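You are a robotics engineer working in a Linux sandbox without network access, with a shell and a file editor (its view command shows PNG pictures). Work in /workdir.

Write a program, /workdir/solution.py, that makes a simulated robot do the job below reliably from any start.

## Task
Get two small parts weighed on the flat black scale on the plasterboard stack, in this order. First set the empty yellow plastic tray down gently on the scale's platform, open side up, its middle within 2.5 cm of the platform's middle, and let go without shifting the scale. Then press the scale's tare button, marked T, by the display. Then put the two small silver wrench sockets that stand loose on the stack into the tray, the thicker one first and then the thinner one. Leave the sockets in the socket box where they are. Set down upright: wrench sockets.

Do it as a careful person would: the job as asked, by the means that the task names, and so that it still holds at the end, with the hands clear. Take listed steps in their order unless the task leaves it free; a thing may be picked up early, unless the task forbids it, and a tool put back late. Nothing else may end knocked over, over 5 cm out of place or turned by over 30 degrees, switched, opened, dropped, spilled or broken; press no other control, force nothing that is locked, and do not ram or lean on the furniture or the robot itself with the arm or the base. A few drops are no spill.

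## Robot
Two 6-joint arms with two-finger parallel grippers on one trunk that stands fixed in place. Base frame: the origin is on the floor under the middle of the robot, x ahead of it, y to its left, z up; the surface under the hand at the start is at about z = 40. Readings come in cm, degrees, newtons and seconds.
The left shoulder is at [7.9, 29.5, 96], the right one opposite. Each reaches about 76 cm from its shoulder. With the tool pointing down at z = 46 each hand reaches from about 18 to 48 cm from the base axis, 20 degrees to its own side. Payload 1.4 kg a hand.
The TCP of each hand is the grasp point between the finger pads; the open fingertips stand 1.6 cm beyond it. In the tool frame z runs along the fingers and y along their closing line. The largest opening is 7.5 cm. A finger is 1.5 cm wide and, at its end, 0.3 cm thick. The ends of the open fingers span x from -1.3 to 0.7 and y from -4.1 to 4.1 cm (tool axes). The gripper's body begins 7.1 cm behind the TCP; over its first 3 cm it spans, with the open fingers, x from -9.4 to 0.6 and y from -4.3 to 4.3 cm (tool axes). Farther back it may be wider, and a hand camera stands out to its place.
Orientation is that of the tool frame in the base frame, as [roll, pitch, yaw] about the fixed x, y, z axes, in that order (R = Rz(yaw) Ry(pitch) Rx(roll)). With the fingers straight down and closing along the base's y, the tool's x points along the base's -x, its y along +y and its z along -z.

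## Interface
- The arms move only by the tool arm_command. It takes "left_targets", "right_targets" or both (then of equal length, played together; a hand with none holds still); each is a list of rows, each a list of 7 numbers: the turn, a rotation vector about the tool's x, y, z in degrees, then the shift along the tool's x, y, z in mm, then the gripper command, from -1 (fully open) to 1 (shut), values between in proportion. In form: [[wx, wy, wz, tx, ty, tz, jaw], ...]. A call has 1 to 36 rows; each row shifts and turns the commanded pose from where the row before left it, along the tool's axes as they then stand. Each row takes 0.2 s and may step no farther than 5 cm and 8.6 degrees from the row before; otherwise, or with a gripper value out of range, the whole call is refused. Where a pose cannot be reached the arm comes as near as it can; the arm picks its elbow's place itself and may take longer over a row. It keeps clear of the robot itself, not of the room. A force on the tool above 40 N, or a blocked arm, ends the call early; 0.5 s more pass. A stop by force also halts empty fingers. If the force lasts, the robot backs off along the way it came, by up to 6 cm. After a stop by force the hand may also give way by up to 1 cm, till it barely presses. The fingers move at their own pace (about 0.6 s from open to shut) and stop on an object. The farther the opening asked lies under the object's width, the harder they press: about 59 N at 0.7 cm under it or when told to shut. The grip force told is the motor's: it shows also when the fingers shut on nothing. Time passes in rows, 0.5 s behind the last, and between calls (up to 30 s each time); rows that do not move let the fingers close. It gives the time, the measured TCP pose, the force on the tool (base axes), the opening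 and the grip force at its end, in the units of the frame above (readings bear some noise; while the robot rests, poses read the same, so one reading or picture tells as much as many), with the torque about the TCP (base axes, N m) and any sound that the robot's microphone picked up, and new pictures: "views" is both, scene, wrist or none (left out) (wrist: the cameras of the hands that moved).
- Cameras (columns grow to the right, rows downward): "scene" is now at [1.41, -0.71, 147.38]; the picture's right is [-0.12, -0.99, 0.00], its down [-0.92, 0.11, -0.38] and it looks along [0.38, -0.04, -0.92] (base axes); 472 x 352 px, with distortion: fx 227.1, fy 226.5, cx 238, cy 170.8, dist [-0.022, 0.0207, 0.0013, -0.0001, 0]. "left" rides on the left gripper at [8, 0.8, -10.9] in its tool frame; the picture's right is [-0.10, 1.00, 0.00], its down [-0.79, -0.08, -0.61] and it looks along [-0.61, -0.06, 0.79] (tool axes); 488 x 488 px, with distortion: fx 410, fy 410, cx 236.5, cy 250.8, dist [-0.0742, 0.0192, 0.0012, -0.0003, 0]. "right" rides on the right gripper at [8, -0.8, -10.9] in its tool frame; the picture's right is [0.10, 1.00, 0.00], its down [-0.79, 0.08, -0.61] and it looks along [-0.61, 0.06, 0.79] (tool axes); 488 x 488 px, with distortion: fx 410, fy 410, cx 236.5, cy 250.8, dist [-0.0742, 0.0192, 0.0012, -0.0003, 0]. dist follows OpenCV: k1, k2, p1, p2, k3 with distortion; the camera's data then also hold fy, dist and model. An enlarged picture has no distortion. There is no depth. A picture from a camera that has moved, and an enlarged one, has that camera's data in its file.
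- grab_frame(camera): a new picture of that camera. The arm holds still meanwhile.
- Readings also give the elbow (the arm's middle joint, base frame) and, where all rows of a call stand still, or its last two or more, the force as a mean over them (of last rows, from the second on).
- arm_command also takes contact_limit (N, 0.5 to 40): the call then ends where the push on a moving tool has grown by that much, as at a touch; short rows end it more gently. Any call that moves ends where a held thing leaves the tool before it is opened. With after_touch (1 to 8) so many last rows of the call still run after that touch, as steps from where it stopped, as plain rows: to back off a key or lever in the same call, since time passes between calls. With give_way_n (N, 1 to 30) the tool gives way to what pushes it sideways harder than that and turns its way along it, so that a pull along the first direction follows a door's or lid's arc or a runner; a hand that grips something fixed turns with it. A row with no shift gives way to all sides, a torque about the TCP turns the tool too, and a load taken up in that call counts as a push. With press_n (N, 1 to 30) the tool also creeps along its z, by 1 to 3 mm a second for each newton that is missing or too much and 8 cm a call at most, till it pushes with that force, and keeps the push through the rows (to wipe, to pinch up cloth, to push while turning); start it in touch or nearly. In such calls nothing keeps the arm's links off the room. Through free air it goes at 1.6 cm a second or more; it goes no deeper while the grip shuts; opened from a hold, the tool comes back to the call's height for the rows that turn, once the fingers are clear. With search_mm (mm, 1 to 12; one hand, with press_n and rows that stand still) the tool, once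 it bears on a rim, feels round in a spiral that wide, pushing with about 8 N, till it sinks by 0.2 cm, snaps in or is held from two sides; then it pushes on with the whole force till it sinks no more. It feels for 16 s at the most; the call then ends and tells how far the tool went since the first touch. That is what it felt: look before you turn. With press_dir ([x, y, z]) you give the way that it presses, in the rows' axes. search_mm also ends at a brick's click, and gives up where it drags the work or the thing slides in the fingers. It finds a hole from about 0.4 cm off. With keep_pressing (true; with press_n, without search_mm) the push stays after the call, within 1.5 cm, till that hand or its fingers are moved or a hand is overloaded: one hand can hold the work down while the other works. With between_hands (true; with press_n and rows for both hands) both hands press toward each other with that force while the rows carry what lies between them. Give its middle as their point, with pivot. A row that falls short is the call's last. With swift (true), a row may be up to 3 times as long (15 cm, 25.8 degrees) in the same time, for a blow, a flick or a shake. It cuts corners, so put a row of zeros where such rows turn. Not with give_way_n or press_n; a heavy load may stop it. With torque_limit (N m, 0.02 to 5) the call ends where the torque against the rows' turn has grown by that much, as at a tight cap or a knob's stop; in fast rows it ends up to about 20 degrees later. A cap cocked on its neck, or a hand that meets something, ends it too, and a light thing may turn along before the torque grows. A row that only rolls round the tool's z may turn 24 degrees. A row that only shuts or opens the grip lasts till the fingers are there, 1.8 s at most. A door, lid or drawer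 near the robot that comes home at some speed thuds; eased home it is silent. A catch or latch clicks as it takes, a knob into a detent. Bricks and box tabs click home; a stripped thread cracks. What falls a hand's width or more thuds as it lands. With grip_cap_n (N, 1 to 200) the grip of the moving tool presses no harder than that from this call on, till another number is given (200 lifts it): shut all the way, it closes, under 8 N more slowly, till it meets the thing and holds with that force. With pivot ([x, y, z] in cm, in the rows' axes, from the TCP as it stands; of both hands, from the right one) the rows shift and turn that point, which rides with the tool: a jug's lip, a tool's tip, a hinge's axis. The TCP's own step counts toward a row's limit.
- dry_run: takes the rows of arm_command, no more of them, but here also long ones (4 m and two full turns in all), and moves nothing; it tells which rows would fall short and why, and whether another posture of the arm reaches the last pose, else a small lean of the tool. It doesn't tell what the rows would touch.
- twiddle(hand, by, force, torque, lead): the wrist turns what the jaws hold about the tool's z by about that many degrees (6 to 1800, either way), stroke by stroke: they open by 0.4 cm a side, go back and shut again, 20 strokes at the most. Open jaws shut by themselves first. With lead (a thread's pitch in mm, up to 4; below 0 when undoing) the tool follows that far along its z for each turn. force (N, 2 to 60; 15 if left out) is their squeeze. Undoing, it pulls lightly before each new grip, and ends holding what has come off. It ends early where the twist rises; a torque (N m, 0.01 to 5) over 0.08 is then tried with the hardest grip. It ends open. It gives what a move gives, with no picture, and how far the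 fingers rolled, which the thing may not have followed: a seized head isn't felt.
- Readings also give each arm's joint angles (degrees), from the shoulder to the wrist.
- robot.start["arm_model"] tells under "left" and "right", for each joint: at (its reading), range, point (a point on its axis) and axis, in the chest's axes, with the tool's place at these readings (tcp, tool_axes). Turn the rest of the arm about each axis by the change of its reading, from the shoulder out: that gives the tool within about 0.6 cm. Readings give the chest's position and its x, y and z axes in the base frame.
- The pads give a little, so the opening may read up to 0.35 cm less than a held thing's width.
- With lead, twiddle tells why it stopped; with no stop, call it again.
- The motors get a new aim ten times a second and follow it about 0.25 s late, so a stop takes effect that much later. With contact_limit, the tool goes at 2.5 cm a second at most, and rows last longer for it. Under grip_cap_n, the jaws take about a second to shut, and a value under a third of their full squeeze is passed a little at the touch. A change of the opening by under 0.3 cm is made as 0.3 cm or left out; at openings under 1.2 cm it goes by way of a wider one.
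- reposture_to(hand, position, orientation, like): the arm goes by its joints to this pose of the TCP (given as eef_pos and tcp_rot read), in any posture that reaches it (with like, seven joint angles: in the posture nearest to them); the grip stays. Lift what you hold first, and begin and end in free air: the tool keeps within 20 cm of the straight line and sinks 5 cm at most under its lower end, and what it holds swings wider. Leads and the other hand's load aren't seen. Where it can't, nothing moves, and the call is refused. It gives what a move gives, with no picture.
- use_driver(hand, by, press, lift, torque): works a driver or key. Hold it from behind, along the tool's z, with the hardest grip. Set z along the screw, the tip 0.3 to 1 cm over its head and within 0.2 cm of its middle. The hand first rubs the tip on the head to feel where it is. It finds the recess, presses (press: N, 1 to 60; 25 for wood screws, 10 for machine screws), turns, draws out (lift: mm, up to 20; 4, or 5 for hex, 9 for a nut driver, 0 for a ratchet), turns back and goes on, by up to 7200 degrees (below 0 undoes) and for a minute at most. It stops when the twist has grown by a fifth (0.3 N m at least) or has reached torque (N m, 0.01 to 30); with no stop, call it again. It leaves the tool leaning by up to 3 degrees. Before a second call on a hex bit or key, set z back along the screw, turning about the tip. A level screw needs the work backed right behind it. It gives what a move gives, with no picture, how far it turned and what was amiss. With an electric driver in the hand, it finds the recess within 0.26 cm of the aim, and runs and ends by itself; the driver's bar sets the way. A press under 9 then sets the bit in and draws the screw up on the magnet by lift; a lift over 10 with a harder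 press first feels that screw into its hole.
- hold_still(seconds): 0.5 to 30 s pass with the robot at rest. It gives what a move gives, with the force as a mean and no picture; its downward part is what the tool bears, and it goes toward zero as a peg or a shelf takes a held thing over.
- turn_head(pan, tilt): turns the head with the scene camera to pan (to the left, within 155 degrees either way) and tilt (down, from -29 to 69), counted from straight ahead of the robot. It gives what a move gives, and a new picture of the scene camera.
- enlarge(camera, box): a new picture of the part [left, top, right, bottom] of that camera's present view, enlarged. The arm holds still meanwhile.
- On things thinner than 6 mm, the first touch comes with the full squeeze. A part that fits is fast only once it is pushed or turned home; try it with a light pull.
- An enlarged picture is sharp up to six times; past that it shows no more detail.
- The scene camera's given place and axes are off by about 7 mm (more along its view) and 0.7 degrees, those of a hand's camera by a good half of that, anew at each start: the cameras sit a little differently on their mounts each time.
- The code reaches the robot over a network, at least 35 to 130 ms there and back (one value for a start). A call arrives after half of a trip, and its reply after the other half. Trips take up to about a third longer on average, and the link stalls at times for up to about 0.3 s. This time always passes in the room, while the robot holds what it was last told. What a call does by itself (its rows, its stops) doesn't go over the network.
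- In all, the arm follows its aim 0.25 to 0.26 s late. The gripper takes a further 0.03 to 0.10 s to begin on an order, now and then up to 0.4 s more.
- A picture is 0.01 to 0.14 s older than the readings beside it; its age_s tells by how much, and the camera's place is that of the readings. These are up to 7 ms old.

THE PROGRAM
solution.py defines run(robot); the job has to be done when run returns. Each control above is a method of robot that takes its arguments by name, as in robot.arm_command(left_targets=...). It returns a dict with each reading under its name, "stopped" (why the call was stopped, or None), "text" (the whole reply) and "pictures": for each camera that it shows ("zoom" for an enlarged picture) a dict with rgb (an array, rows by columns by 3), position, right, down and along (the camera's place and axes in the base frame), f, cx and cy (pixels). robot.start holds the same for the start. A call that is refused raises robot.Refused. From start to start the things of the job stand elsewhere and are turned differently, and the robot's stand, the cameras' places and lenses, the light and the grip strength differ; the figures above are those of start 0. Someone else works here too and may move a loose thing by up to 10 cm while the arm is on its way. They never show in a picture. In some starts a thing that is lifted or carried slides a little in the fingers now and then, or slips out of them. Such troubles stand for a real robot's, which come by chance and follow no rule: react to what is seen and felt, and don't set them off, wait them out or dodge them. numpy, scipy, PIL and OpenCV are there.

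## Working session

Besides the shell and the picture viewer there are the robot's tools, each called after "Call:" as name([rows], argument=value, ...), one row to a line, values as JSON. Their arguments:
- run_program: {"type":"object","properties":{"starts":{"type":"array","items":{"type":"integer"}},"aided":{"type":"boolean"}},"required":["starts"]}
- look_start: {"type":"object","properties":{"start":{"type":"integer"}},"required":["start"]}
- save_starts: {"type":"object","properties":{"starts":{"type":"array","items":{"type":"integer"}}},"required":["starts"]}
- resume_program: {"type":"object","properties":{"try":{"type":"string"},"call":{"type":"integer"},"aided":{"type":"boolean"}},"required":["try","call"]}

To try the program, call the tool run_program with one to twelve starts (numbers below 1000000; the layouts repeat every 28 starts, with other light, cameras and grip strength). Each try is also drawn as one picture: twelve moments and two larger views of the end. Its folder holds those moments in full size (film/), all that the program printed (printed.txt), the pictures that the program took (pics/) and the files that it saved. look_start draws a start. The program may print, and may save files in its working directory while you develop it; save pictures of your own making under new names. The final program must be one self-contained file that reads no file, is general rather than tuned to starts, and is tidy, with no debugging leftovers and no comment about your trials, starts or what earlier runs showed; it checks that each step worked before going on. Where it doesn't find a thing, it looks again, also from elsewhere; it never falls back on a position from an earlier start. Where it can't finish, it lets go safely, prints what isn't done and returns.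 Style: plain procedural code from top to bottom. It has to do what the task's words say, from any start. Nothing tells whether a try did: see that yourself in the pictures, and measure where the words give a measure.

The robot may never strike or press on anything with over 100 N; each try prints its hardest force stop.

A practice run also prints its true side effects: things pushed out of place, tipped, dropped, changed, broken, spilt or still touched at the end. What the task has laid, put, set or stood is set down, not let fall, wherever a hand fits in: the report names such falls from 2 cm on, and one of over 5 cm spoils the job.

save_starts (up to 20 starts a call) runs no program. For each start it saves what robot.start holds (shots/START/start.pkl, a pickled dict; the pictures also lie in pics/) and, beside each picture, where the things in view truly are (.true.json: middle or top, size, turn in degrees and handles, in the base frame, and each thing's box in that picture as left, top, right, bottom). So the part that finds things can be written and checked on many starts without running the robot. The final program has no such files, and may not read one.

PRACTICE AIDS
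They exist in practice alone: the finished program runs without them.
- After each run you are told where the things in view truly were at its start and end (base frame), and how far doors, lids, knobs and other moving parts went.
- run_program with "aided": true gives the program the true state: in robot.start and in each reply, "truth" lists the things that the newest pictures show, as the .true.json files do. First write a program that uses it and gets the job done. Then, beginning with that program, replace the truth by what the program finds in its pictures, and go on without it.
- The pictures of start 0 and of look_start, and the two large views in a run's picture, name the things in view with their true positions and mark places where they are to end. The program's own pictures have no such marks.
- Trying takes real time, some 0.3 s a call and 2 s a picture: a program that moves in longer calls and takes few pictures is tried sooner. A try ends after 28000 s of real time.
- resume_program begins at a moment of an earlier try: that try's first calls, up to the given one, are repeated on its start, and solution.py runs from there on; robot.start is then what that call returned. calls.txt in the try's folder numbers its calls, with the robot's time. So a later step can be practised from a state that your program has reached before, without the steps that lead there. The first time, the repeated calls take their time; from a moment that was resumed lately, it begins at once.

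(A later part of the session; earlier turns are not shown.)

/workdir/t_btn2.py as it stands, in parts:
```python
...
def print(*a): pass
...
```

View /workdir/v/stages_041_0.png

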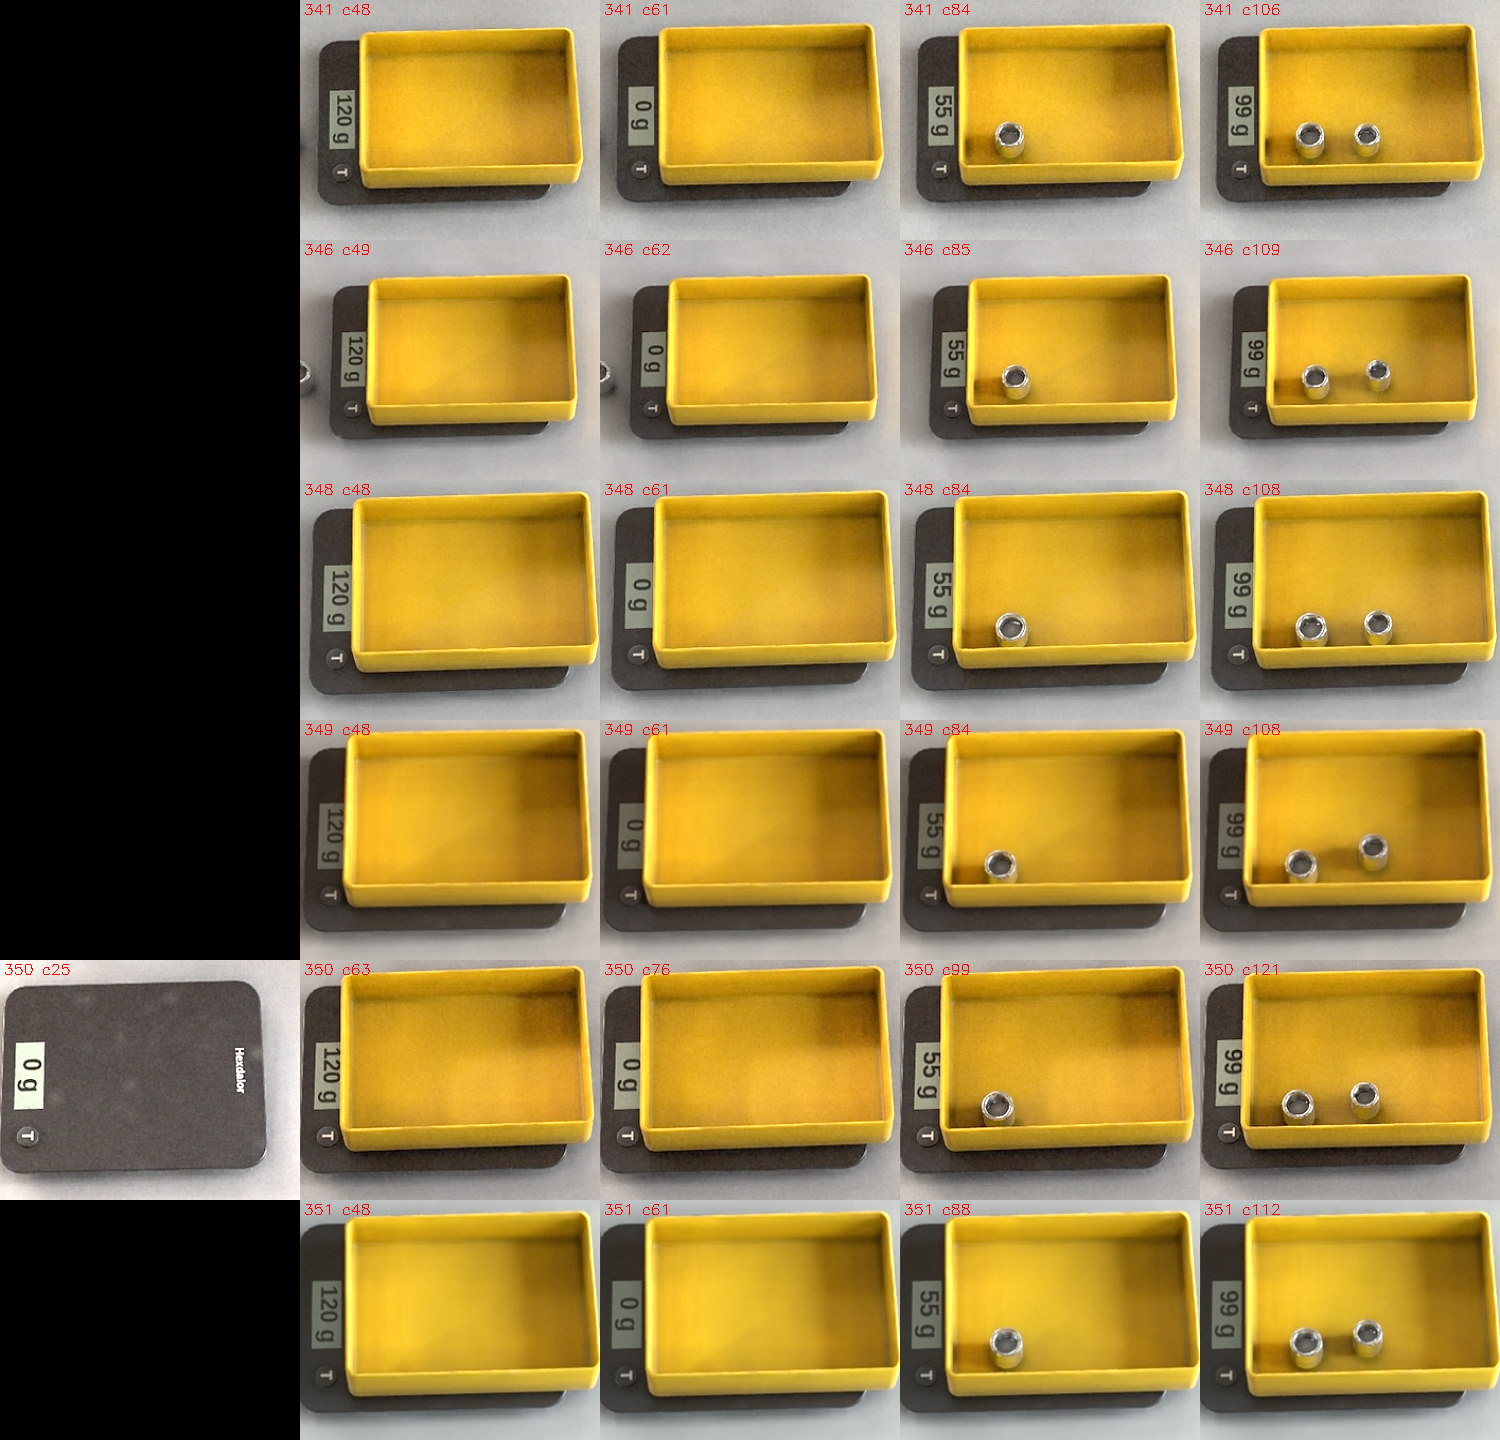

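View /workdir/v/stages_041_6.png

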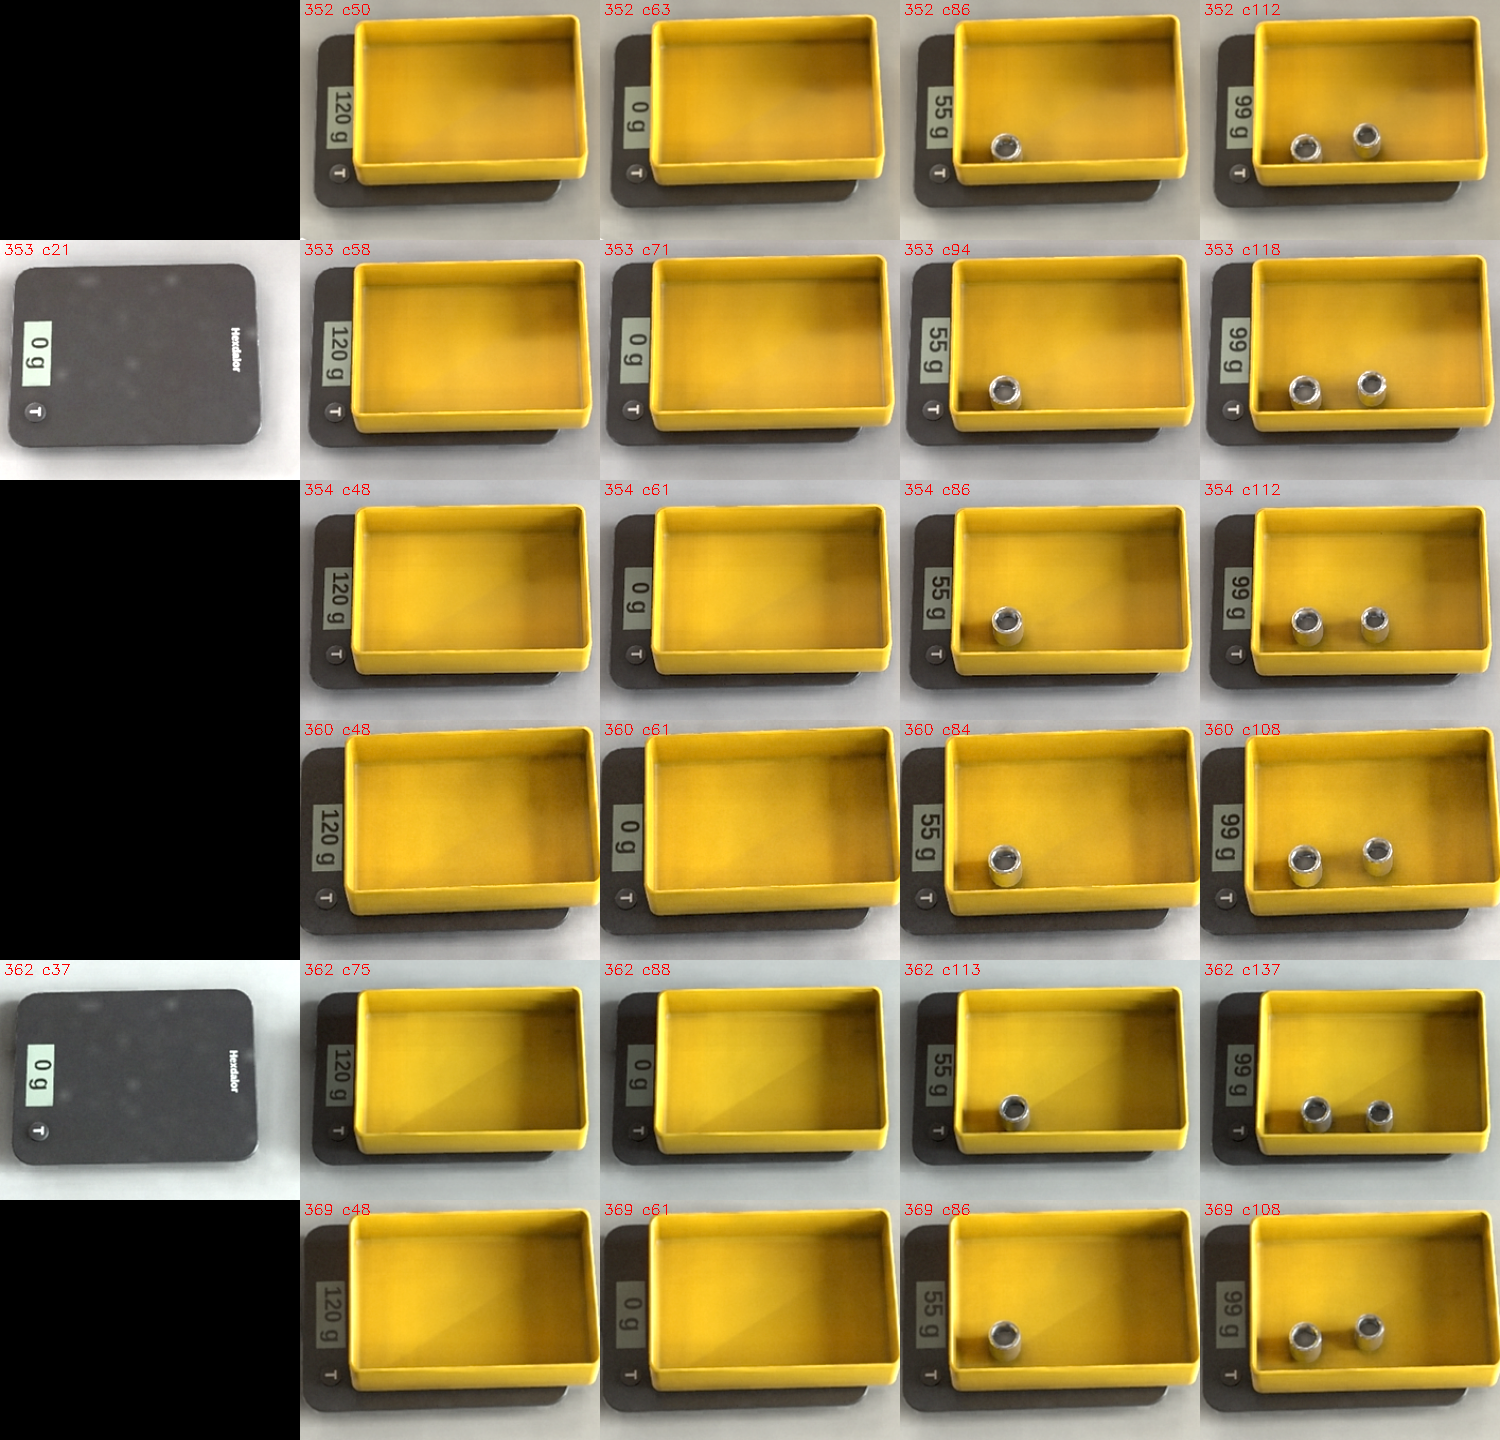

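```bash
cd /workdir && cat > t_extra.py <<'E'
import sys,glob,json,cv2,numpy as np,os
rows=[]
for a in sys.argv[1:]:
    d,lo,hi=a.split(':'); d='runs/'+d; lo,hi=int(lo),int(hi)
    names=[l.split()[3] for l in open(d+'/calls.txt') if l[0].isdigit()]
    pics=[p for p in sorted(glob.glob(d+'/pics/*.png')) if not os.path.basename(p).startswith('000')]
    pc=[i for i,n in enumerate(names) if n in('grab_frame','enlarge','turn_head')]
    for i,p in zip(pc,pics):
        if lo<=i+1<=hi:
            im=cv2.resize(cv2.imread(p),(270,230),interpolation=cv2.INTER_AREA)
            im=np.clip((im/255.)**.7*255,0,255).astype(np.uint8)
            cv2.putText(im,'%s c%d %s'%(d.split('start')[1],i+1,p[-9:-4]),(3,14),0,0.5,(0,0,255),1); rows.append(im)
    while len(rows)%7: rows.append(rows[0]*0)
cv2.imwrite('v/a.png',np.vstack([np.hstack(rows[i:i+7]) for i in range(0,len(rows),7)]))
E
python t_extra.py 041_start350:11:27 041_start353:9:23 041_start362:11:39
```

```text
(no output)
```

View /workdir/v/a.png

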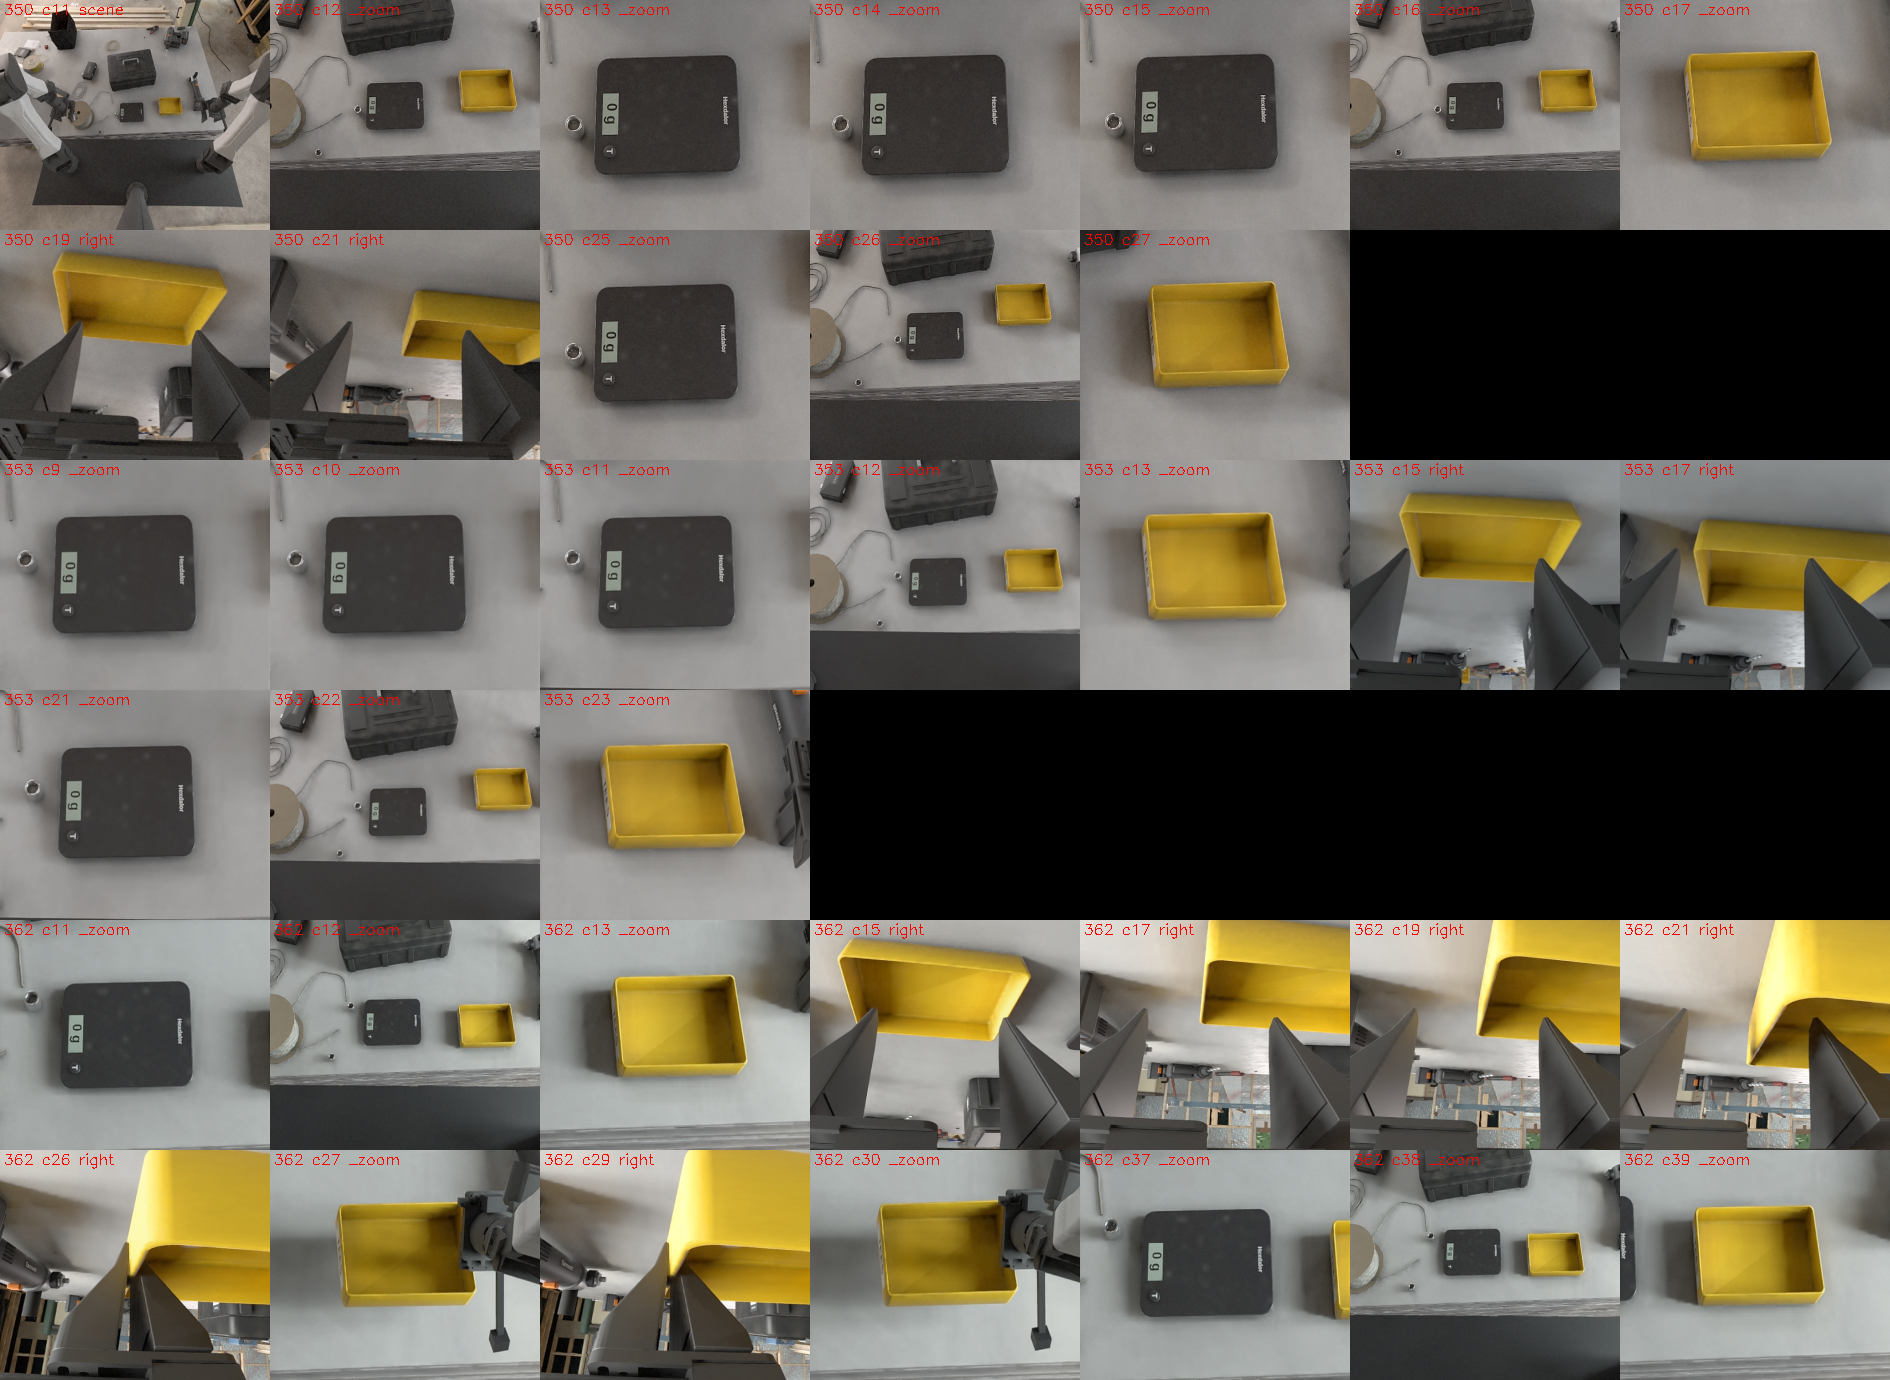

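```bash
cd /workdir && sed -n 24,38p runs/041_start362/calls.txt; cat > solution.py <<'E'
def run(robot):
    print([l for l in robot.start["text"].split("\n") if not l.startswith(("left_", "chest", "head", "truth"))][:14], robot.start["stopped"])
    print([(t.get("centre"), t.get("foot_top_z")) for t in robot.grab_frame(camera="scene").get("truth", []) if "tray" in t["name"]])
E
```

```text
24 29.9 s arm_command
25 32.1 s arm_command
26 32.1 s grab_frame
27 32.2 s enlarge
28 33.2 s arm_command
29 33.3 s grab_frame
30 33.4 s enlarge
31 35.4 s arm_command
32 36.6 s arm_command
33 37.7 s arm_command
34 40.3 s arm_command
35 41.6 s arm_command
36 45.4 s arm_command
37 45.4 s enlarge
38 45.5 s enlarge
```

Call:
resume_program(try="runs/041_start362", call=31, aided=true)

```text
start 362: the program ran to its end; ended at 35 s after 1 calls; force stops 0; side effects: none; picture: runs/042_start362/film.png
truly, at the start (base frame, cm): tees tray middle [47.3, -30.5, 42.2], turned -178.0 degrees; mixing scale pan top [49.1, 3.2, 41.8], turned -178.0 degrees; mixing scale tare button middle [43.3, 13.4, 41.9], slid to -0.0 (shut 0.0, open 0.2); wrench socket middle [54.2, 21.4, 41.3], turned -159.0 degrees; tees tray top [47.3, -30.5, 40.3], turned -178.0 degrees; wrench socket middle [36.1, 27.0, 41.3], turned 46.0 degrees; mixing scale middle [49.0, 5.0, 40.9], turned -178.0 degrees; grey wire offcut middle [52.9, 37.7, 40.7]; twin and earth drum middle [44.2, 49.0, 45.5], turned -150.0 degrees; battery pack middle [53.4, -57.9, 43.8], turned -176.0 degrees
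truly, at the end (base frame, cm): tees tray middle [47.7, -26.2, 42.2], turned -179.0 degrees; mixing scale pan top [49.1, 3.2, 41.8], turned -178.0 degrees; mixing scale tare button middle [43.3, 13.4, 41.9], slid to -0.0 (shut 0.0, open 0.2); wrench socket middle [54.2, 21.4, 41.3], turned -159.0 degrees; tees tray top [47.7, -26.2, 40.3], turned -179.0 degrees; wrench socket middle [36.1, 27.0, 41.3], turned 46.0 degrees; battery pack middle [53.4, -57.9, 43.8], turned -176.0 degrees; twin and earth drum middle [44.2, 49.0, 45.5], turned -150.0 degrees; angle grinder middle [69.3, -56.3, 46.0], turned -176.0 degrees; bare grinder spindle middle [79.4, -51.0, 43.3], turned to -0.0 degrees (shut 0.0, open 360.0); mixing scale middle [49.0, 5.0, 40.9], turned -178.0 degrees; grey wire offcut middle [52.9, 37.7, 40.7]
truly, parts that move: mixing scale tare button slides from 0 (shut) to 2 (open) mm: -0 at the start, -0 to -0 on the way, -0 at the end; bare grinder spindle turns from 0 (shut) to 360 (open) degrees: -0 at the start, -0 to -0 on the way, -0 at the end
['time: 35.4', 'right_eef_pos: [47.58, -32.75, 48.95]', 'right_tcp_rot: [-179.0, 37.8, -178.7]', 'right_force: [-1.1, -0.6, 2.5]', 'right_moment: [0.01, 0.04, 0.08]', 'right_grip_width: 0.0', 'right_gripper_force: 38.2', 'right_joint angles: [-4.3, 90.5, 0.0, 98.6, -46.8, 87.6, -4.4]', 'right_elbow: [34.3, -32.1, 95.8]', "right joints allow a turn about the tool's z of: [120.0, -110.0]", 'stopped in row 8 (right hand): the held thing left the tool; the commanded pose is now the measured one'] stopped in row 8 (right hand): the held thing left the tool; the commanded pose is now the measured one
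[([47.7, -26.2, 42.2], [40.0, 44.5]), (None, None)]
```

```bash
cd /workdir && cp final_041.py solution.py && cmp solution.py runs/041_start362/solution.py && echo restored
```

```text
restored
```

Call:
run_program(starts=[411,412,413,414,415,417,419,392,394,396,398,400])

```text
start 411: the program ran to its end; ended at 182 s after 126 calls; force stops 0; side effects: none; picture: runs/043_start411/film.png
truly, at the start (base frame, cm): tees tray middle [51.0, -28.7, 42.2], turned -178.0 degrees; mixing scale pan top [44.1, 3.2, 41.8], turned -178.0 degrees; mixing scale tare button middle [38.3, 13.4, 41.9], slid to -0.0 (shut 0.0, open 0.2); wrench socket middle [46.4, 19.2, 41.3], turned -107.0 degrees; tees tray top [51.0, -28.7, 40.3], turned -178.0 degrees; wrench socket middle [35.6, 21.1, 41.3], turned 4.0 degrees; battery pack middle [48.4, -57.9, 43.8], turned -176.0 degrees; mixing scale middle [44.0, 5.0, 40.9], turned -178.0 degrees; grey wire offcut middle [47.9, 37.7, 40.7]; angle grinder middle [64.3, -56.3, 46.0], turned -176.0 degrees; angle grinder switch middle [66.7, -56.6, 46.8], slid to 0.0 (shut 0.0, open 1.2); twin and earth drum middle [39.2, 49.0, 45.5], turned -150.0 degrees
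truly, at the end (base frame, cm): tees tray middle [43.7, 2.1, 44.0], turned -178.0 degrees; mixing scale pan top [44.1, 3.2, 41.8], turned -178.0 degrees; mixing scale tare button middle [38.3, 13.4, 41.9], slid to -0.0 (shut 0.0, open 0.2); wrench socket middle [39.2, 7.7, 43.5], turned -106.0 degrees; tees tray top [43.7, 2.1, 42.1], turned -178.0 degrees; wrench socket middle [39.7, 2.4, 43.5], turned 6.0 degrees; twin and earth drum middle [39.2, 49.0, 45.5], turned -150.0 degrees; battery pack middle [48.4, -57.9, 43.8], turned -176.0 degrees; grey wire offcut middle [47.9, 37.7, 40.7]
truly, parts that move: mixing scale tare button slides from 0 (shut) to 2 (open) mm: -0 at the start, -0 to 2 on the way, -0 at the end; angle grinder switch slides from 0 (shut) to 12 (open) mm: 0 at the start, 0 to 0 on the way, 0 at the end; bare grinder spindle turns from 0 (shut) to 360 (open) degrees: -0 at the start, -0 to -0 on the way, -0 at the end; black tool case lid turns from 0 (shut) to 105 (open) degrees: -0 at the start, -0 to -0 on the way, -0 at the end; black tool case handle turns from 0 (shut) to 90 (open) degrees: -0 at the start, -0 to -0 on the way, -0 at the end
Done: the tray stands on the tared scale with both sockets in it.

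start 412: the program ran to its end; ended at 160 s after 113 calls; force stops 0; side effects: none; picture: runs/043_start412/film.png
truly, at the start (base frame, cm): tees tray middle [58.2, -19.2, 42.2], turned -178.0 degrees; mixing scale pan top [49.0, 8.2, 41.8], turned -178.0 degrees; mixing scale tare button middle [43.3, 18.4, 41.9], slid to -0.0 (shut 0.0, open 0.2); wrench socket middle [47.0, 24.0, 41.3], turned -180.0 degrees; tees tray top [58.2, -19.2, 40.3], turned -178.0 degrees; wrench socket middle [37.0, 28.4, 41.3], turned 56.0 degrees; mixing scale middle [49.0, 10.0, 40.9], turned -178.0 degrees; battery pack middle [53.4, -52.9, 43.8], turned -176.0 degrees; grey wire offcut middle [52.9, 42.7, 40.7]; twin and earth drum middle [44.2, 54.0, 45.5], turned -150.0 degrees; angle grinder middle [69.3, -51.3, 46.0], turned -176.0 degrees; angle grinder switch middle [71.8, -51.6, 46.8], slid to 0.0 (shut 0.0, open 1.2)
truly, at the end (base frame, cm): tees tray middle [49.3, 7.2, 44.0], turned -179.0 degrees; mixing scale pan top [49.0, 8.2, 41.8], turned -178.0 degrees; mixing scale tare button middle [43.3, 18.4, 41.9], slid to -0.0 (shut 0.0, open 0.2); wrench socket middle [44.7, 12.7, 43.5], turned 180.0 degrees; tees tray top [49.3, 7.2, 42.1], turned -179.0 degrees; wrench socket middle [45.4, 7.5, 43.5], turned 56.0 degrees; twin and earth drum middle [44.2, 54.0, 45.5], turned -150.0 degrees; battery pack middle [53.4, -52.9, 43.8], turned -176.0 degrees; grey wire offcut middle [52.9, 42.7, 40.7]
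truly, parts that move: mixing scale tare button slides from 0 (shut) to 2 (open) mm: -0 at the start, -0 to 2 on the way, -0 at the end; angle grinder switch slides from 0 (shut) to 12 (open) mm: 0 at the start, 0 to 0 on the way, 0 at the end; bare grinder spindle turns from 0 (shut) to 360 (open) degrees: -0 at the start, -0 to -0 on the way, -0 at the end; black tool case lid turns from 0 (shut) to 105 (open) degrees: -0 at the start, -0 to -0 on the way, -0 at the end; black tool case handle turns from 0 (shut) to 90 (open) degrees: -0 at the start, -0 to -0 on the way, -0 at the end
Done: the tray stands on the tared scale with both sockets in it.

start 413: the program ran to its end; ended at 161 s after 113 calls; force stops 0; side effects: none; picture: runs/043_start413/film.png
truly, at the start (base frame, cm): tees tray middle [52.4, -19.0, 42.2], turned -178.0 degrees; mixing scale pan top [49.0, 8.2, 41.8], turned -178.0 degrees; mixing scale tare button middle [43.3, 18.4, 41.9], slid to -0.0 (shut 0.0, open 0.2); wrench socket middle [39.5, 25.3, 41.3], turned -125.0 degrees; tees tray top [52.4, -19.0, 40.3], turned -178.0 degrees; wrench socket middle [36.7, 37.1, 41.3], turned 8.0 degrees; battery pack middle [53.4, -52.9, 43.8], turned -176.0 degrees; mixing scale middle [49.0, 10.0, 40.9], turned -178.0 degrees; grey wire offcut middle [52.9, 42.7, 40.7]; twin and earth drum middle [44.2, 54.0, 45.5], turned -150.0 degrees; angle grinder middle [69.3, -51.3, 46.0], turned -176.0 degrees; angle grinder switch middle [71.8, -51.6, 46.8], slid to 0.0 (shut 0.0, open 1.2)
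truly, at the end (base frame, cm): tees tray middle [49.5, 7.2, 44.0], turned -178.0 degrees; mixing scale pan top [49.0, 8.2, 41.8], turned -178.0 degrees; mixing scale tare button middle [43.3, 18.4, 41.9], slid to -0.0 (shut 0.0, open 0.2); wrench socket middle [45.0, 12.6, 43.5], turned -124.0 degrees; tees tray top [49.5, 7.2, 42.1], turned -178.0 degrees; wrench socket middle [45.3, 7.1, 43.5], turned 8.0 degrees; twin and earth drum middle [44.2, 54.0, 45.5], turned -150.0 degrees; battery pack middle [53.4, -52.9, 43.8], turned -176.0 degrees; grey wire offcut middle [52.9, 42.7, 40.7]
truly, parts that move: mixing scale tare button slides from 0 (shut) to 2 (open) mm: -0 at the start, -0 to 2 on the way, -0 at the end; angle grinder switch slides from 0 (shut) to 12 (open) mm: 0 at the start, 0 to 0 on the way, 0 at the end; bare grinder spindle turns from 0 (shut) to 360 (open) degrees: -0 at the start, -0 to -0 on the way, -0 at the end; black tool case lid turns from 0 (shut) to 105 (open) degrees: -0 at the start, -0 to -0 on the way, -0 at the end; black tool case handle turns from 0 (shut) to 90 (open) degrees: -0 at the start, -0 to -0 on the way, -0 at the end
Done: the tray stands on the tared scale with both sockets in it.

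start 414: the program ran to its end; ended at 169 s after 113 calls; force stops 0; side effects: none; picture: runs/043_start414/film.png
truly, at the start (base frame, cm): tees tray middle [48.7, -21.8, 42.2], turned -178.0 degrees; mixing scale pan top [49.1, 3.2, 41.8], turned -178.0 degrees; mixing scale tare button middle [43.3, 13.4, 41.9], slid to -0.0 (shut 0.0, open 0.2); wrench socket middle [47.0, 19.0, 41.3], turned 180.0 degrees; tees tray top [48.7, -21.8, 40.3], turned -178.0 degrees; wrench socket middle [32.4, 30.7, 41.3], turned 107.0 degrees; mixing scale middle [49.0, 5.0, 40.9], turned -178.0 degrees; grey wire offcut middle [52.9, 37.7, 40.7]; twin and earth drum middle [44.2, 49.0, 45.5], turned -150.0 degrees
truly, at the end (base frame, cm): tees tray middle [48.9, 1.6, 44.0], turned -178.0 degrees; mixing scale pan top [49.1, 3.2, 41.8], turned -178.0 degrees; mixing scale tare button middle [43.3, 13.4, 41.9], slid to -0.0 (shut 0.0, open 0.2); wrench socket middle [44.9, 7.1, 43.5], turned 178.0 degrees; tees tray top [48.9, 1.6, 42.1], turned -178.0 degrees; wrench socket middle [45.4, 1.7, 43.5], turned 93.0 degrees; twin and earth drum middle [44.2, 49.0, 45.5], turned -150.0 degrees; battery pack middle [53.4, -57.9, 43.8], turned -176.0 degrees; grey wire offcut middle [52.9, 37.7, 40.7]
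truly, parts that move: mixing scale tare button slides from 0 (shut) to 2 (open) mm: -0 at the start, -0 to 1.9 on the way, -0 at the end; bare grinder spindle turns from 0 (shut) to 360 (open) degrees: -0 at the start, -0 to -0 on the way, -0 at the end; black tool case lid turns from 0 (shut) to 105 (open) degrees: -0 at the start, -0 to -0 on the way, -0 at the end; black tool case handle turns from 0 (shut) to 90 (open) degrees: -0 at the start, -0 to -0 on the way, -0 at the end
Done: the tray stands on the tared scale with both sockets in it.

start 415: the program ran to its end; ended at 154 s after 107 calls; force stops 0; side effects: none; picture: runs/043_start415/film.png
truly, at the start (base frame, cm): tees tray middle [48.0, -30.9, 42.2], turned -178.0 degrees; mixing scale pan top [44.1, 3.2, 41.8], turned -178.0 degrees; mixing scale tare button middle [38.3, 13.4, 41.9], slid to -0.0 (shut 0.0, open 0.2); wrench socket middle [42.0, 19.0, 41.3], turned 180.0 degrees; tees tray top [48.0, -30.9, 40.3], turned -178.0 degrees; wrench socket middle [27.8, 18.7, 41.3], turned -69.0 degrees; mixing scale middle [44.0, 5.0, 40.9], turned -178.0 degrees; battery pack middle [48.4, -57.9, 43.8], turned -176.0 degrees; grey wire offcut middle [47.9, 37.7, 40.7]; angle grinder middle [64.3, -56.3, 46.0], turned -176.0 degrees; twin and earth drum middle [39.2, 49.0, 45.5], turned -150.0 degrees; bare grinder spindle middle [74.4, -51.0, 43.3], turned to -0.0 degrees (shut 0.0, open 360.0)
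truly, at the end (base frame, cm): tees tray middle [43.8, 1.9, 44.0], turned -179.0 degrees; mixing scale pan top [44.1, 3.2, 41.8], turned -178.0 degrees; mixing scale tare button middle [38.3, 13.4, 41.9], slid to -0.0 (shut 0.0, open 0.2); wrench socket middle [39.4, 7.5, 43.5], turned 179.0 degrees; tees tray top [43.8, 1.9, 42.1], turned -179.0 degrees; wrench socket middle [40.0, 2.4, 43.5], turned -84.0 degrees; twin and earth drum middle [39.2, 49.0, 45.5], turned -150.0 degrees; grey wire offcut middle [47.9, 37.7, 40.7]; battery pack middle [48.4, -57.9, 43.8], turned -176.0 degrees
truly, parts that move: mixing scale tare button slides from 0 (shut) to 2 (open) mm: -0 at the start, -0 to 2 on the way, -0 at the end; bare grinder spindle turns from 0 (shut) to 360 (open) degrees: -0 at the start, -0 to -0 on the way, -0 at the end; angle grinder switch slides from 0 (shut) to 12 (open) mm: 0 at the start, 0 to 0 on the way, 0 at the end; black tool case lid turns from 0 (shut) to 105 (open) degrees: -0 at the start, -0 to -0 on the way, -0 at the end; black tool case handle turns from 0 (shut) to 90 (open) degrees: -0 at the start, -0 to -0 on the way, -0 at the end
Done: the tray stands on the tared scale with both sockets in it.

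start 417: the program ran to its end; ended at 165 s after 115 calls; force stops 0; side effects: none; picture: runs/043_start417/film.png
truly, at the start (base frame, cm): tees tray middle [55.6, -28.2, 42.2], turned -178.0 degrees; mixing scale pan top [49.0, 3.2, 41.8], turned -178.0 degrees; mixing scale tare button middle [43.3, 13.4, 41.9], slid to -0.0 (shut 0.0, open 0.2); wrench socket middle [52.4, 19.1, 41.3], turned -105.0 degrees; tees tray top [55.6, -28.2, 40.3], turned -178.0 degrees; wrench socket middle [41.3, 20.1, 41.3], turned 122.0 degrees; mixing scale middle [49.0, 5.0, 40.9], turned -178.0 degrees; battery pack middle [53.4, -57.9, 43.8], turned -176.0 degrees; grey wire offcut middle [52.9, 37.7, 40.7]; twin and earth drum middle [44.2, 49.0, 45.5], turned -150.0 degrees; angle grinder middle [69.3, -56.3, 46.0], turned -176.0 degrees; angle grinder switch middle [71.8, -56.6, 46.8], slid to 0.0 (shut 0.0, open 1.2)
truly, at the end (base frame, cm): tees tray middle [49.1, 2.2, 44.0], turned -178.0 degrees; mixing scale pan top [49.0, 3.2, 41.8], turned -178.0 degrees; mixing scale tare button middle [43.3, 13.4, 41.9], slid to -0.0 (shut 0.0, open 0.2); wrench socket middle [44.9, 7.6, 43.5], turned -106.0 degrees; tees tray top [49.1, 2.2, 42.1], turned -178.0 degrees; wrench socket middle [45.6, 2.7, 43.5], turned 108.0 degrees; twin and earth drum middle [44.2, 49.0, 45.5], turned -150.0 degrees; battery pack middle [53.4, -57.9, 43.8], turned -176.0 degrees; grey wire offcut middle [52.9, 37.7, 40.7]
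truly, parts that move: mixing scale tare button slides from 0 (shut) to 2 (open) mm: -0 at the start, -0 to 2 on the way, -0 at the end; angle grinder switch slides from 0 (shut) to 12 (open) mm: 0 at the start, 0 to 0 on the way, 0 at the end; bare grinder spindle turns from 0 (shut) to 360 (open) degrees: -0 at the start, -0 to -0 on the way, -0 at the end; black tool case lid turns from 0 (shut) to 105 (open) degrees: -0 at the start, -0 to -0 on the way, -0 at the end; black tool case handle turns from 0 (shut) to 90 (open) degrees: -0 at the start, -0 to -0 on the way, -0 at the end
Done: the tray stands on the tared scale with both sockets in it.

start 419: the program ran to its end; ended at 161 s after 107 calls; force stops 0; side effects: none; picture: runs/043_start419/film.png
truly, at the start (base frame, cm): tees tray middle [57.0, -23.6, 42.2], turned -178.0 degrees; mixing scale pan top [49.1, 3.2, 41.8], turned -178.0 degrees; mixing scale tare button middle [43.3, 13.4, 41.9], slid to -0.0 (shut 0.0, open 0.2); wrench socket middle [45.4, 20.1, 41.3], turned 128.0 degrees; tees tray top [57.0, -23.6, 40.3], turned -178.0 degrees; wrench socket middle [35.8, 19.4, 41.3], turned -142.0 degrees; mixing scale middle [49.0, 5.0, 40.9], turned -178.0 degrees; grey wire offcut middle [52.9, 37.7, 40.7]; twin and earth drum middle [44.2, 49.0, 45.5], turned -150.0 degrees
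truly, at the end (base frame, cm): tees tray middle [49.1, 2.0, 44.0], turned -179.0 degrees; mixing scale pan top [49.1, 3.2, 41.8], turned -178.0 degrees; mixing scale tare button middle [43.3, 13.4, 41.9], slid to -0.0 (shut 0.0, open 0.2); wrench socket middle [44.9, 7.3, 43.5], turned 127.0 degrees; tees tray top [49.1, 2.0, 42.1], turned -179.0 degrees; wrench socket middle [46.8, 2.0, 43.5], turned -153.0 degrees; twin and earth drum middle [44.2, 49.0, 45.5], turned -150.0 degrees; battery pack middle [53.4, -57.9, 43.8], turned -176.0 degrees; grey wire offcut middle [52.9, 37.7, 40.7]
truly, parts that move: mixing scale tare button slides from 0 (shut) to 2 (open) mm: -0 at the start, -0 to 2 on the way, -0 at the end; bare grinder spindle turns from 0 (shut) to 360 (open) degrees: -0 at the start, -0 to -0 on the way, -0 at the end; black tool case lid turns from 0 (shut) to 105 (open) degrees: -0 at the start, -0 to -0 on the way, -0 at the end
Done: the tray stands on the tared scale with both sockets in it.

start 392: the program ran to its end; ended at 158 s after 109 calls; force stops 0; side effects: none; picture: runs/043_start392/film.png
truly, at the start (base frame, cm): tees tray middle [51.5, -28.3, 42.2], turned -178.0 degrees; mixing scale pan top [49.1, 3.2, 41.8], turned -178.0 degrees; mixing scale tare button middle [43.3, 13.4, 41.9], slid to -0.0 (shut 0.0, open 0.2); wrench socket middle [44.6, 21.2, 41.3], turned -104.0 degrees; tees tray top [51.5, -28.3, 40.3], turned -178.0 degrees; wrench socket middle [33.1, 24.5, 41.3], turned 109.0 degrees; mixing scale middle [49.0, 5.0, 40.9], turned -178.0 degrees; grey wire offcut middle [52.9, 37.7, 40.7]; twin and earth drum middle [44.2, 49.0, 45.5], turned -150.0 degrees; battery pack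 middle [53.4, -57.9, 43.8], turned -176.0 degrees
truly, at the end (base frame, cm): tees tray middle [48.6, 1.7, 44.0], turned -179.0 degrees; mixing scale pan top [49.1, 3.2, 41.8], turned -178.0 degrees; mixing scale tare button middle [43.3, 13.4, 41.9], slid to -0.0 (shut 0.0, open 0.2); wrench socket middle [44.2, 7.2, 43.5], turned -105.0 degrees; tees tray top [48.6, 1.7, 42.1], turned -179.0 degrees; wrench socket middle [45.4, 1.7, 43.5], turned 95.0 degrees; twin and earth drum middle [44.2, 49.0, 45.5], turned -150.0 degrees; battery pack middle [53.4, -57.9, 43.8], turned -176.0 degrees; grey wire offcut middle [52.9, 37.7, 40.7]
truly, parts that move: mixing scale tare button slides from 0 (shut) to 2 (open) mm: -0 at the start, -0 to 2 on the way, -0 at the end; angle grinder switch slides from 0 (shut) to 12 (open) mm: 0 at the start, 0 to 0 on the way, 0 at the end; bare grinder spindle turns from 0 (shut) to 360 (open) degrees: -0 at the start, -0 to -0 on the way, -0 at the end; black tool case lid turns from 0 (shut) to 105 (open) degrees: -0 at the start, -0 to -0 on the way, -0 at the end; black tool case handle turns from 0 (shut) to 90 (open) degrees: -0 at the start, -0 to -0 on the way, -0 at the end
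Done: the tray stands on the tared scale with both sockets in it.

start 394: the program ran to its end; ended at 162 s after 109 calls; force stops 0; side effects: none; picture: runs/043_start394/film.png
truly, at the start (base frame, cm): tees tray middle [48.7, -23.5, 42.2], turned -178.0 degrees; mixing scale pan top [44.0, 3.2, 41.8], turned -178.0 degrees; mixing scale tare button middle [38.3, 13.4, 41.9], slid to -0.0 (shut 0.0, open 0.2); wrench socket middle [42.0, 19.0, 41.3], turned -180.0 degrees; tees tray top [48.7, -23.5, 40.3], turned -178.0 degrees; mixing scale middle [44.0, 5.0, 40.9], turned -178.0 degrees; battery pack middle [48.4, -57.9, 43.8], turned -176.0 degrees; grey wire offcut middle [47.9, 37.7, 40.7]; twin and earth drum middle [39.2, 49.0, 45.5], turned -150.0 degrees; angle grinder switch middle [66.8, -56.6, 46.8], slid to 0.0 (shut 0.0, open 1.2); angle grinder middle [64.3, -56.3, 46.0], turned -176.0 degrees
truly, at the end (base frame, cm): tees tray middle [43.9, 1.9, 44.0], turned -178.0 degrees; mixing scale pan top [44.0, 3.2, 41.8], turned -178.0 degrees; mixing scale tare button middle [38.3, 13.4, 41.9], slid to -0.0 (shut 0.0, open 0.2); wrench socket middle [39.0, 7.2, 43.5], turned -178.0 degrees; tees tray top [43.9, 1.9, 42.1], turned -178.0 degrees; wrench socket middle [44.0, 8.1, 43.5], turned 46.0 degrees; twin and earth drum middle [39.2, 49.0, 45.5], turned -150.0 degrees; battery pack middle [48.4, -57.9, 43.8], turned -176.0 degrees; grey wire offcut middle [47.9, 37.7, 40.7]
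truly, parts that move: mixing scale tare button slides from 0 (shut) to 2 (open) mm: -0 at the start, -0 to 2 on the way, -0 at the end; angle grinder switch slides from 0 (shut) to 12 (open) mm: 0 at the start, 0 to 0 on the way, 0 at the end; bare grinder spindle turns from 0 (shut) to 360 (open) degrees: -0 at the start, -0 to -0 on the way, -0 at the end; black tool case lid turns from 0 (shut) to 105 (open) degrees: -0 at the start, -0 to -0 on the way, -0 at the end; black tool case handle turns from 0 (shut) to 90 (open) degrees: -0 at the start, -0 to -0 on the way, -0 at the end
Done: the tray stands on the tared scale with both sockets in it.

start 396: the program ran to its end; ended at 171 s after 114 calls; force stops 0; side effects: none; picture: runs/043_start396/film.png
truly, at the start (base frame, cm): tees tray middle [49.9, -19.2, 42.2], turned -178.0 degrees; mixing scale pan top [44.1, 3.2, 41.8], turned -178.0 degrees; mixing scale tare button middle [38.3, 13.4, 41.9], slid to -0.0 (shut 0.0, open 0.2); wrench socket middle [44.2, 21.4, 41.3], turned 57.0 degrees; tees tray top [49.9, -19.2, 40.3], turned -178.0 degrees; grey wire offcut middle [47.9, 37.7, 40.7]; mixing scale middle [44.0, 5.0, 40.9], turned -178.0 degrees; twin and earth drum middle [39.2, 49.0, 45.5], turned -150.0 degrees; black tool case lid middle [82.9, 6.0, 52.6], turned to -0.0 degrees (shut 0.0, open 105.0)
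truly, at the end (base frame, cm): tees tray middle [43.6, 1.9, 44.0], turned -179.0 degrees; mixing scale pan top [44.1, 3.2, 41.8], turned -178.0 degrees; mixing scale tare button middle [38.3, 13.4, 41.9], slid to -0.0 (shut 0.0, open 0.2); wrench socket middle [39.3, 7.1, 43.5], turned 58.0 degrees; tees tray top [43.6, 1.9, 42.1], turned -179.0 degrees; wrench socket middle [39.6, 1.4, 43.5], turned 103.0 degrees; twin and earth drum middle [39.2, 49.0, 45.5], turned -150.0 degrees; battery pack middle [48.4, -57.9, 43.8], turned -176.0 degrees; grey wire offcut middle [47.9, 37.7, 40.7]
truly, parts that move: mixing scale tare button slides from 0 (shut) to 2 (open) mm: -0 at the start, -0 to 2 on the way, -0 at the end; black tool case lid turns from 0 (shut) to 105 (open) degrees: -0 at the start, -0 to -0 on the way, -0 at the end; bare grinder spindle turns from 0 (shut) to 360 (open) degrees: -0 at the start, -0 to -0 on the way, -0 at the end; black tool case handle turns from 0 (shut) to 90 (open) degrees: -0 at the start, -0 to -0 on the way, -0 at the end
Done: the tray stands on the tared scale with both sockets in it.

start 398: the program ran to its end; ended at 160 s after 109 calls; force stops 0; side effects: none; picture: runs/043_start398/film.png
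truly, at the start (base frame, cm): tees tray middle [57.3, -25.1, 42.2], turned -178.0 degrees; mixing scale pan top [49.1, 3.2, 41.8], turned -178.0 degrees; mixing scale tare button middle [43.3, 13.4, 41.9], slid to -0.0 (shut 0.0, open 0.2); wrench socket middle [47.0, 19.0, 41.3], turned 180.0 degrees; tees tray top [57.3, -25.1, 40.3], turned -178.0 degrees; wrench socket middle [36.4, 17.5, 41.3], turned 16.0 degrees; mixing scale middle [49.0, 5.0, 40.9], turned -178.0 degrees; grey wire offcut middle [52.9, 37.7, 40.7]; battery pack middle [53.4, -57.9, 43.8], turned -176.0 degrees; twin and earth drum middle [44.2, 49.0, 45.5], turned -150.0 degrees
truly, at the end (base frame, cm): tees tray middle [49.2, 2.1, 44.0], turned -179.0 degrees; mixing scale pan top [49.1, 3.2, 41.8], turned -178.0 degrees; mixing scale tare button middle [43.3, 13.4, 41.9], slid to -0.0 (shut 0.0, open 0.2); wrench socket middle [44.7, 7.6, 43.5], turned 180.0 degrees; tees tray top [49.2, 2.1, 42.1], turned -179.0 degrees; wrench socket middle [45.0, 2.3, 43.5], turned 16.0 degrees; twin and earth drum middle [44.2, 49.0, 45.5], turned -150.0 degrees; battery pack middle [53.4, -57.9, 43.8], turned -176.0 degrees; grey wire offcut middle [52.9, 37.7, 40.7]
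truly, parts that move: mixing scale tare button slides from 0 (shut) to 2 (open) mm: -0 at the start, -0 to 2 on the way, -0 at the end; bare grinder spindle turns from 0 (shut) to 360 (open) degrees: -0 at the start, -0 to -0 on the way, -0 at the end; black tool case lid turns from 0 (shut) to 105 (open) degrees: -0 at the start, -0 to -0 on the way, -0 at the end; black tool case handle turns from 0 (shut) to 90 (open) degrees: -0 at the start, -0 to -0 on the way, -0 at the end
Done: the tray stands on the tared scale with both sockets in it.

start 400: the program ran to its end; ended at 159 s after 113 calls; force stops 0; side effects: none; picture: runs/043_start400/film.png
truly, at the start (base frame, cm): tees tray middle [55.4, -17.9, 42.2], turned -178.0 degrees; mixing scale pan top [49.0, 8.2, 41.8], turned -178.0 degrees; mixing scale tare button middle [43.3, 18.4, 41.9], slid to -0.0 (shut 0.0, open 0.2); wrench socket middle [47.0, 24.0, 41.3], turned -180.0 degrees; tees tray top [55.4, -17.9, 40.3], turned -178.0 degrees; wrench socket middle [34.8, 25.4, 41.3], turned -88.0 degrees; mixing scale middle [49.0, 10.0, 40.9], turned -178.0 degrees; grey wire offcut middle [52.9, 42.7, 40.7]; battery pack middle [53.4, -52.9, 43.8], turned -176.0 degrees; twin and earth drum middle [44.2, 54.0, 45.5], turned -150.0 degrees; angle grinder middle [69.3, -51.3, 46.0], turned -176.0 degrees; angle grinder switch middle [71.8, -51.6, 46.8], slid to 0.0 (shut 0.0, open 1.2)
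truly, at the end (base frame, cm): tees tray middle [48.6, 6.7, 44.0], turned -178.0 degrees; mixing scale pan top [49.0, 8.2, 41.8], turned -178.0 degrees; mixing scale tare button middle [43.3, 18.4, 41.9], slid to -0.0 (shut 0.0, open 0.2); wrench socket middle [43.9, 12.1, 43.5], turned -179.0 degrees; tees tray top [48.6, 6.7, 42.1], turned -178.0 degrees; wrench socket middle [44.4, 6.5, 43.5], turned -88.0 degrees; twin and earth drum middle [44.2, 54.0, 45.5], turned -150.0 degrees; battery pack middle [53.4, -52.9, 43.8], turned -176.0 degrees; grey wire offcut middle [52.9, 42.7, 40.7]
truly, parts that move: mixing scale tare button slides from 0 (shut) to 2 (open) mm: -0 at the start, -0 to 2 on the way, -0 at the end; angle grinder switch slides from 0 (shut) to 12 (open) mm: 0 at the start, 0 to 0 on the way, 0 at the end; bare grinder spindle turns from 0 (shut) to 360 (open) degrees: -0 at the start, -0 to -0 on the way, -0 at the end; black tool case lid turns from 0 (shut) to 105 (open) degrees: -0 at the start, -0 to -0 on the way, -0 at the end
Done: the tray stands on the tared scale with both sockets in it.
```

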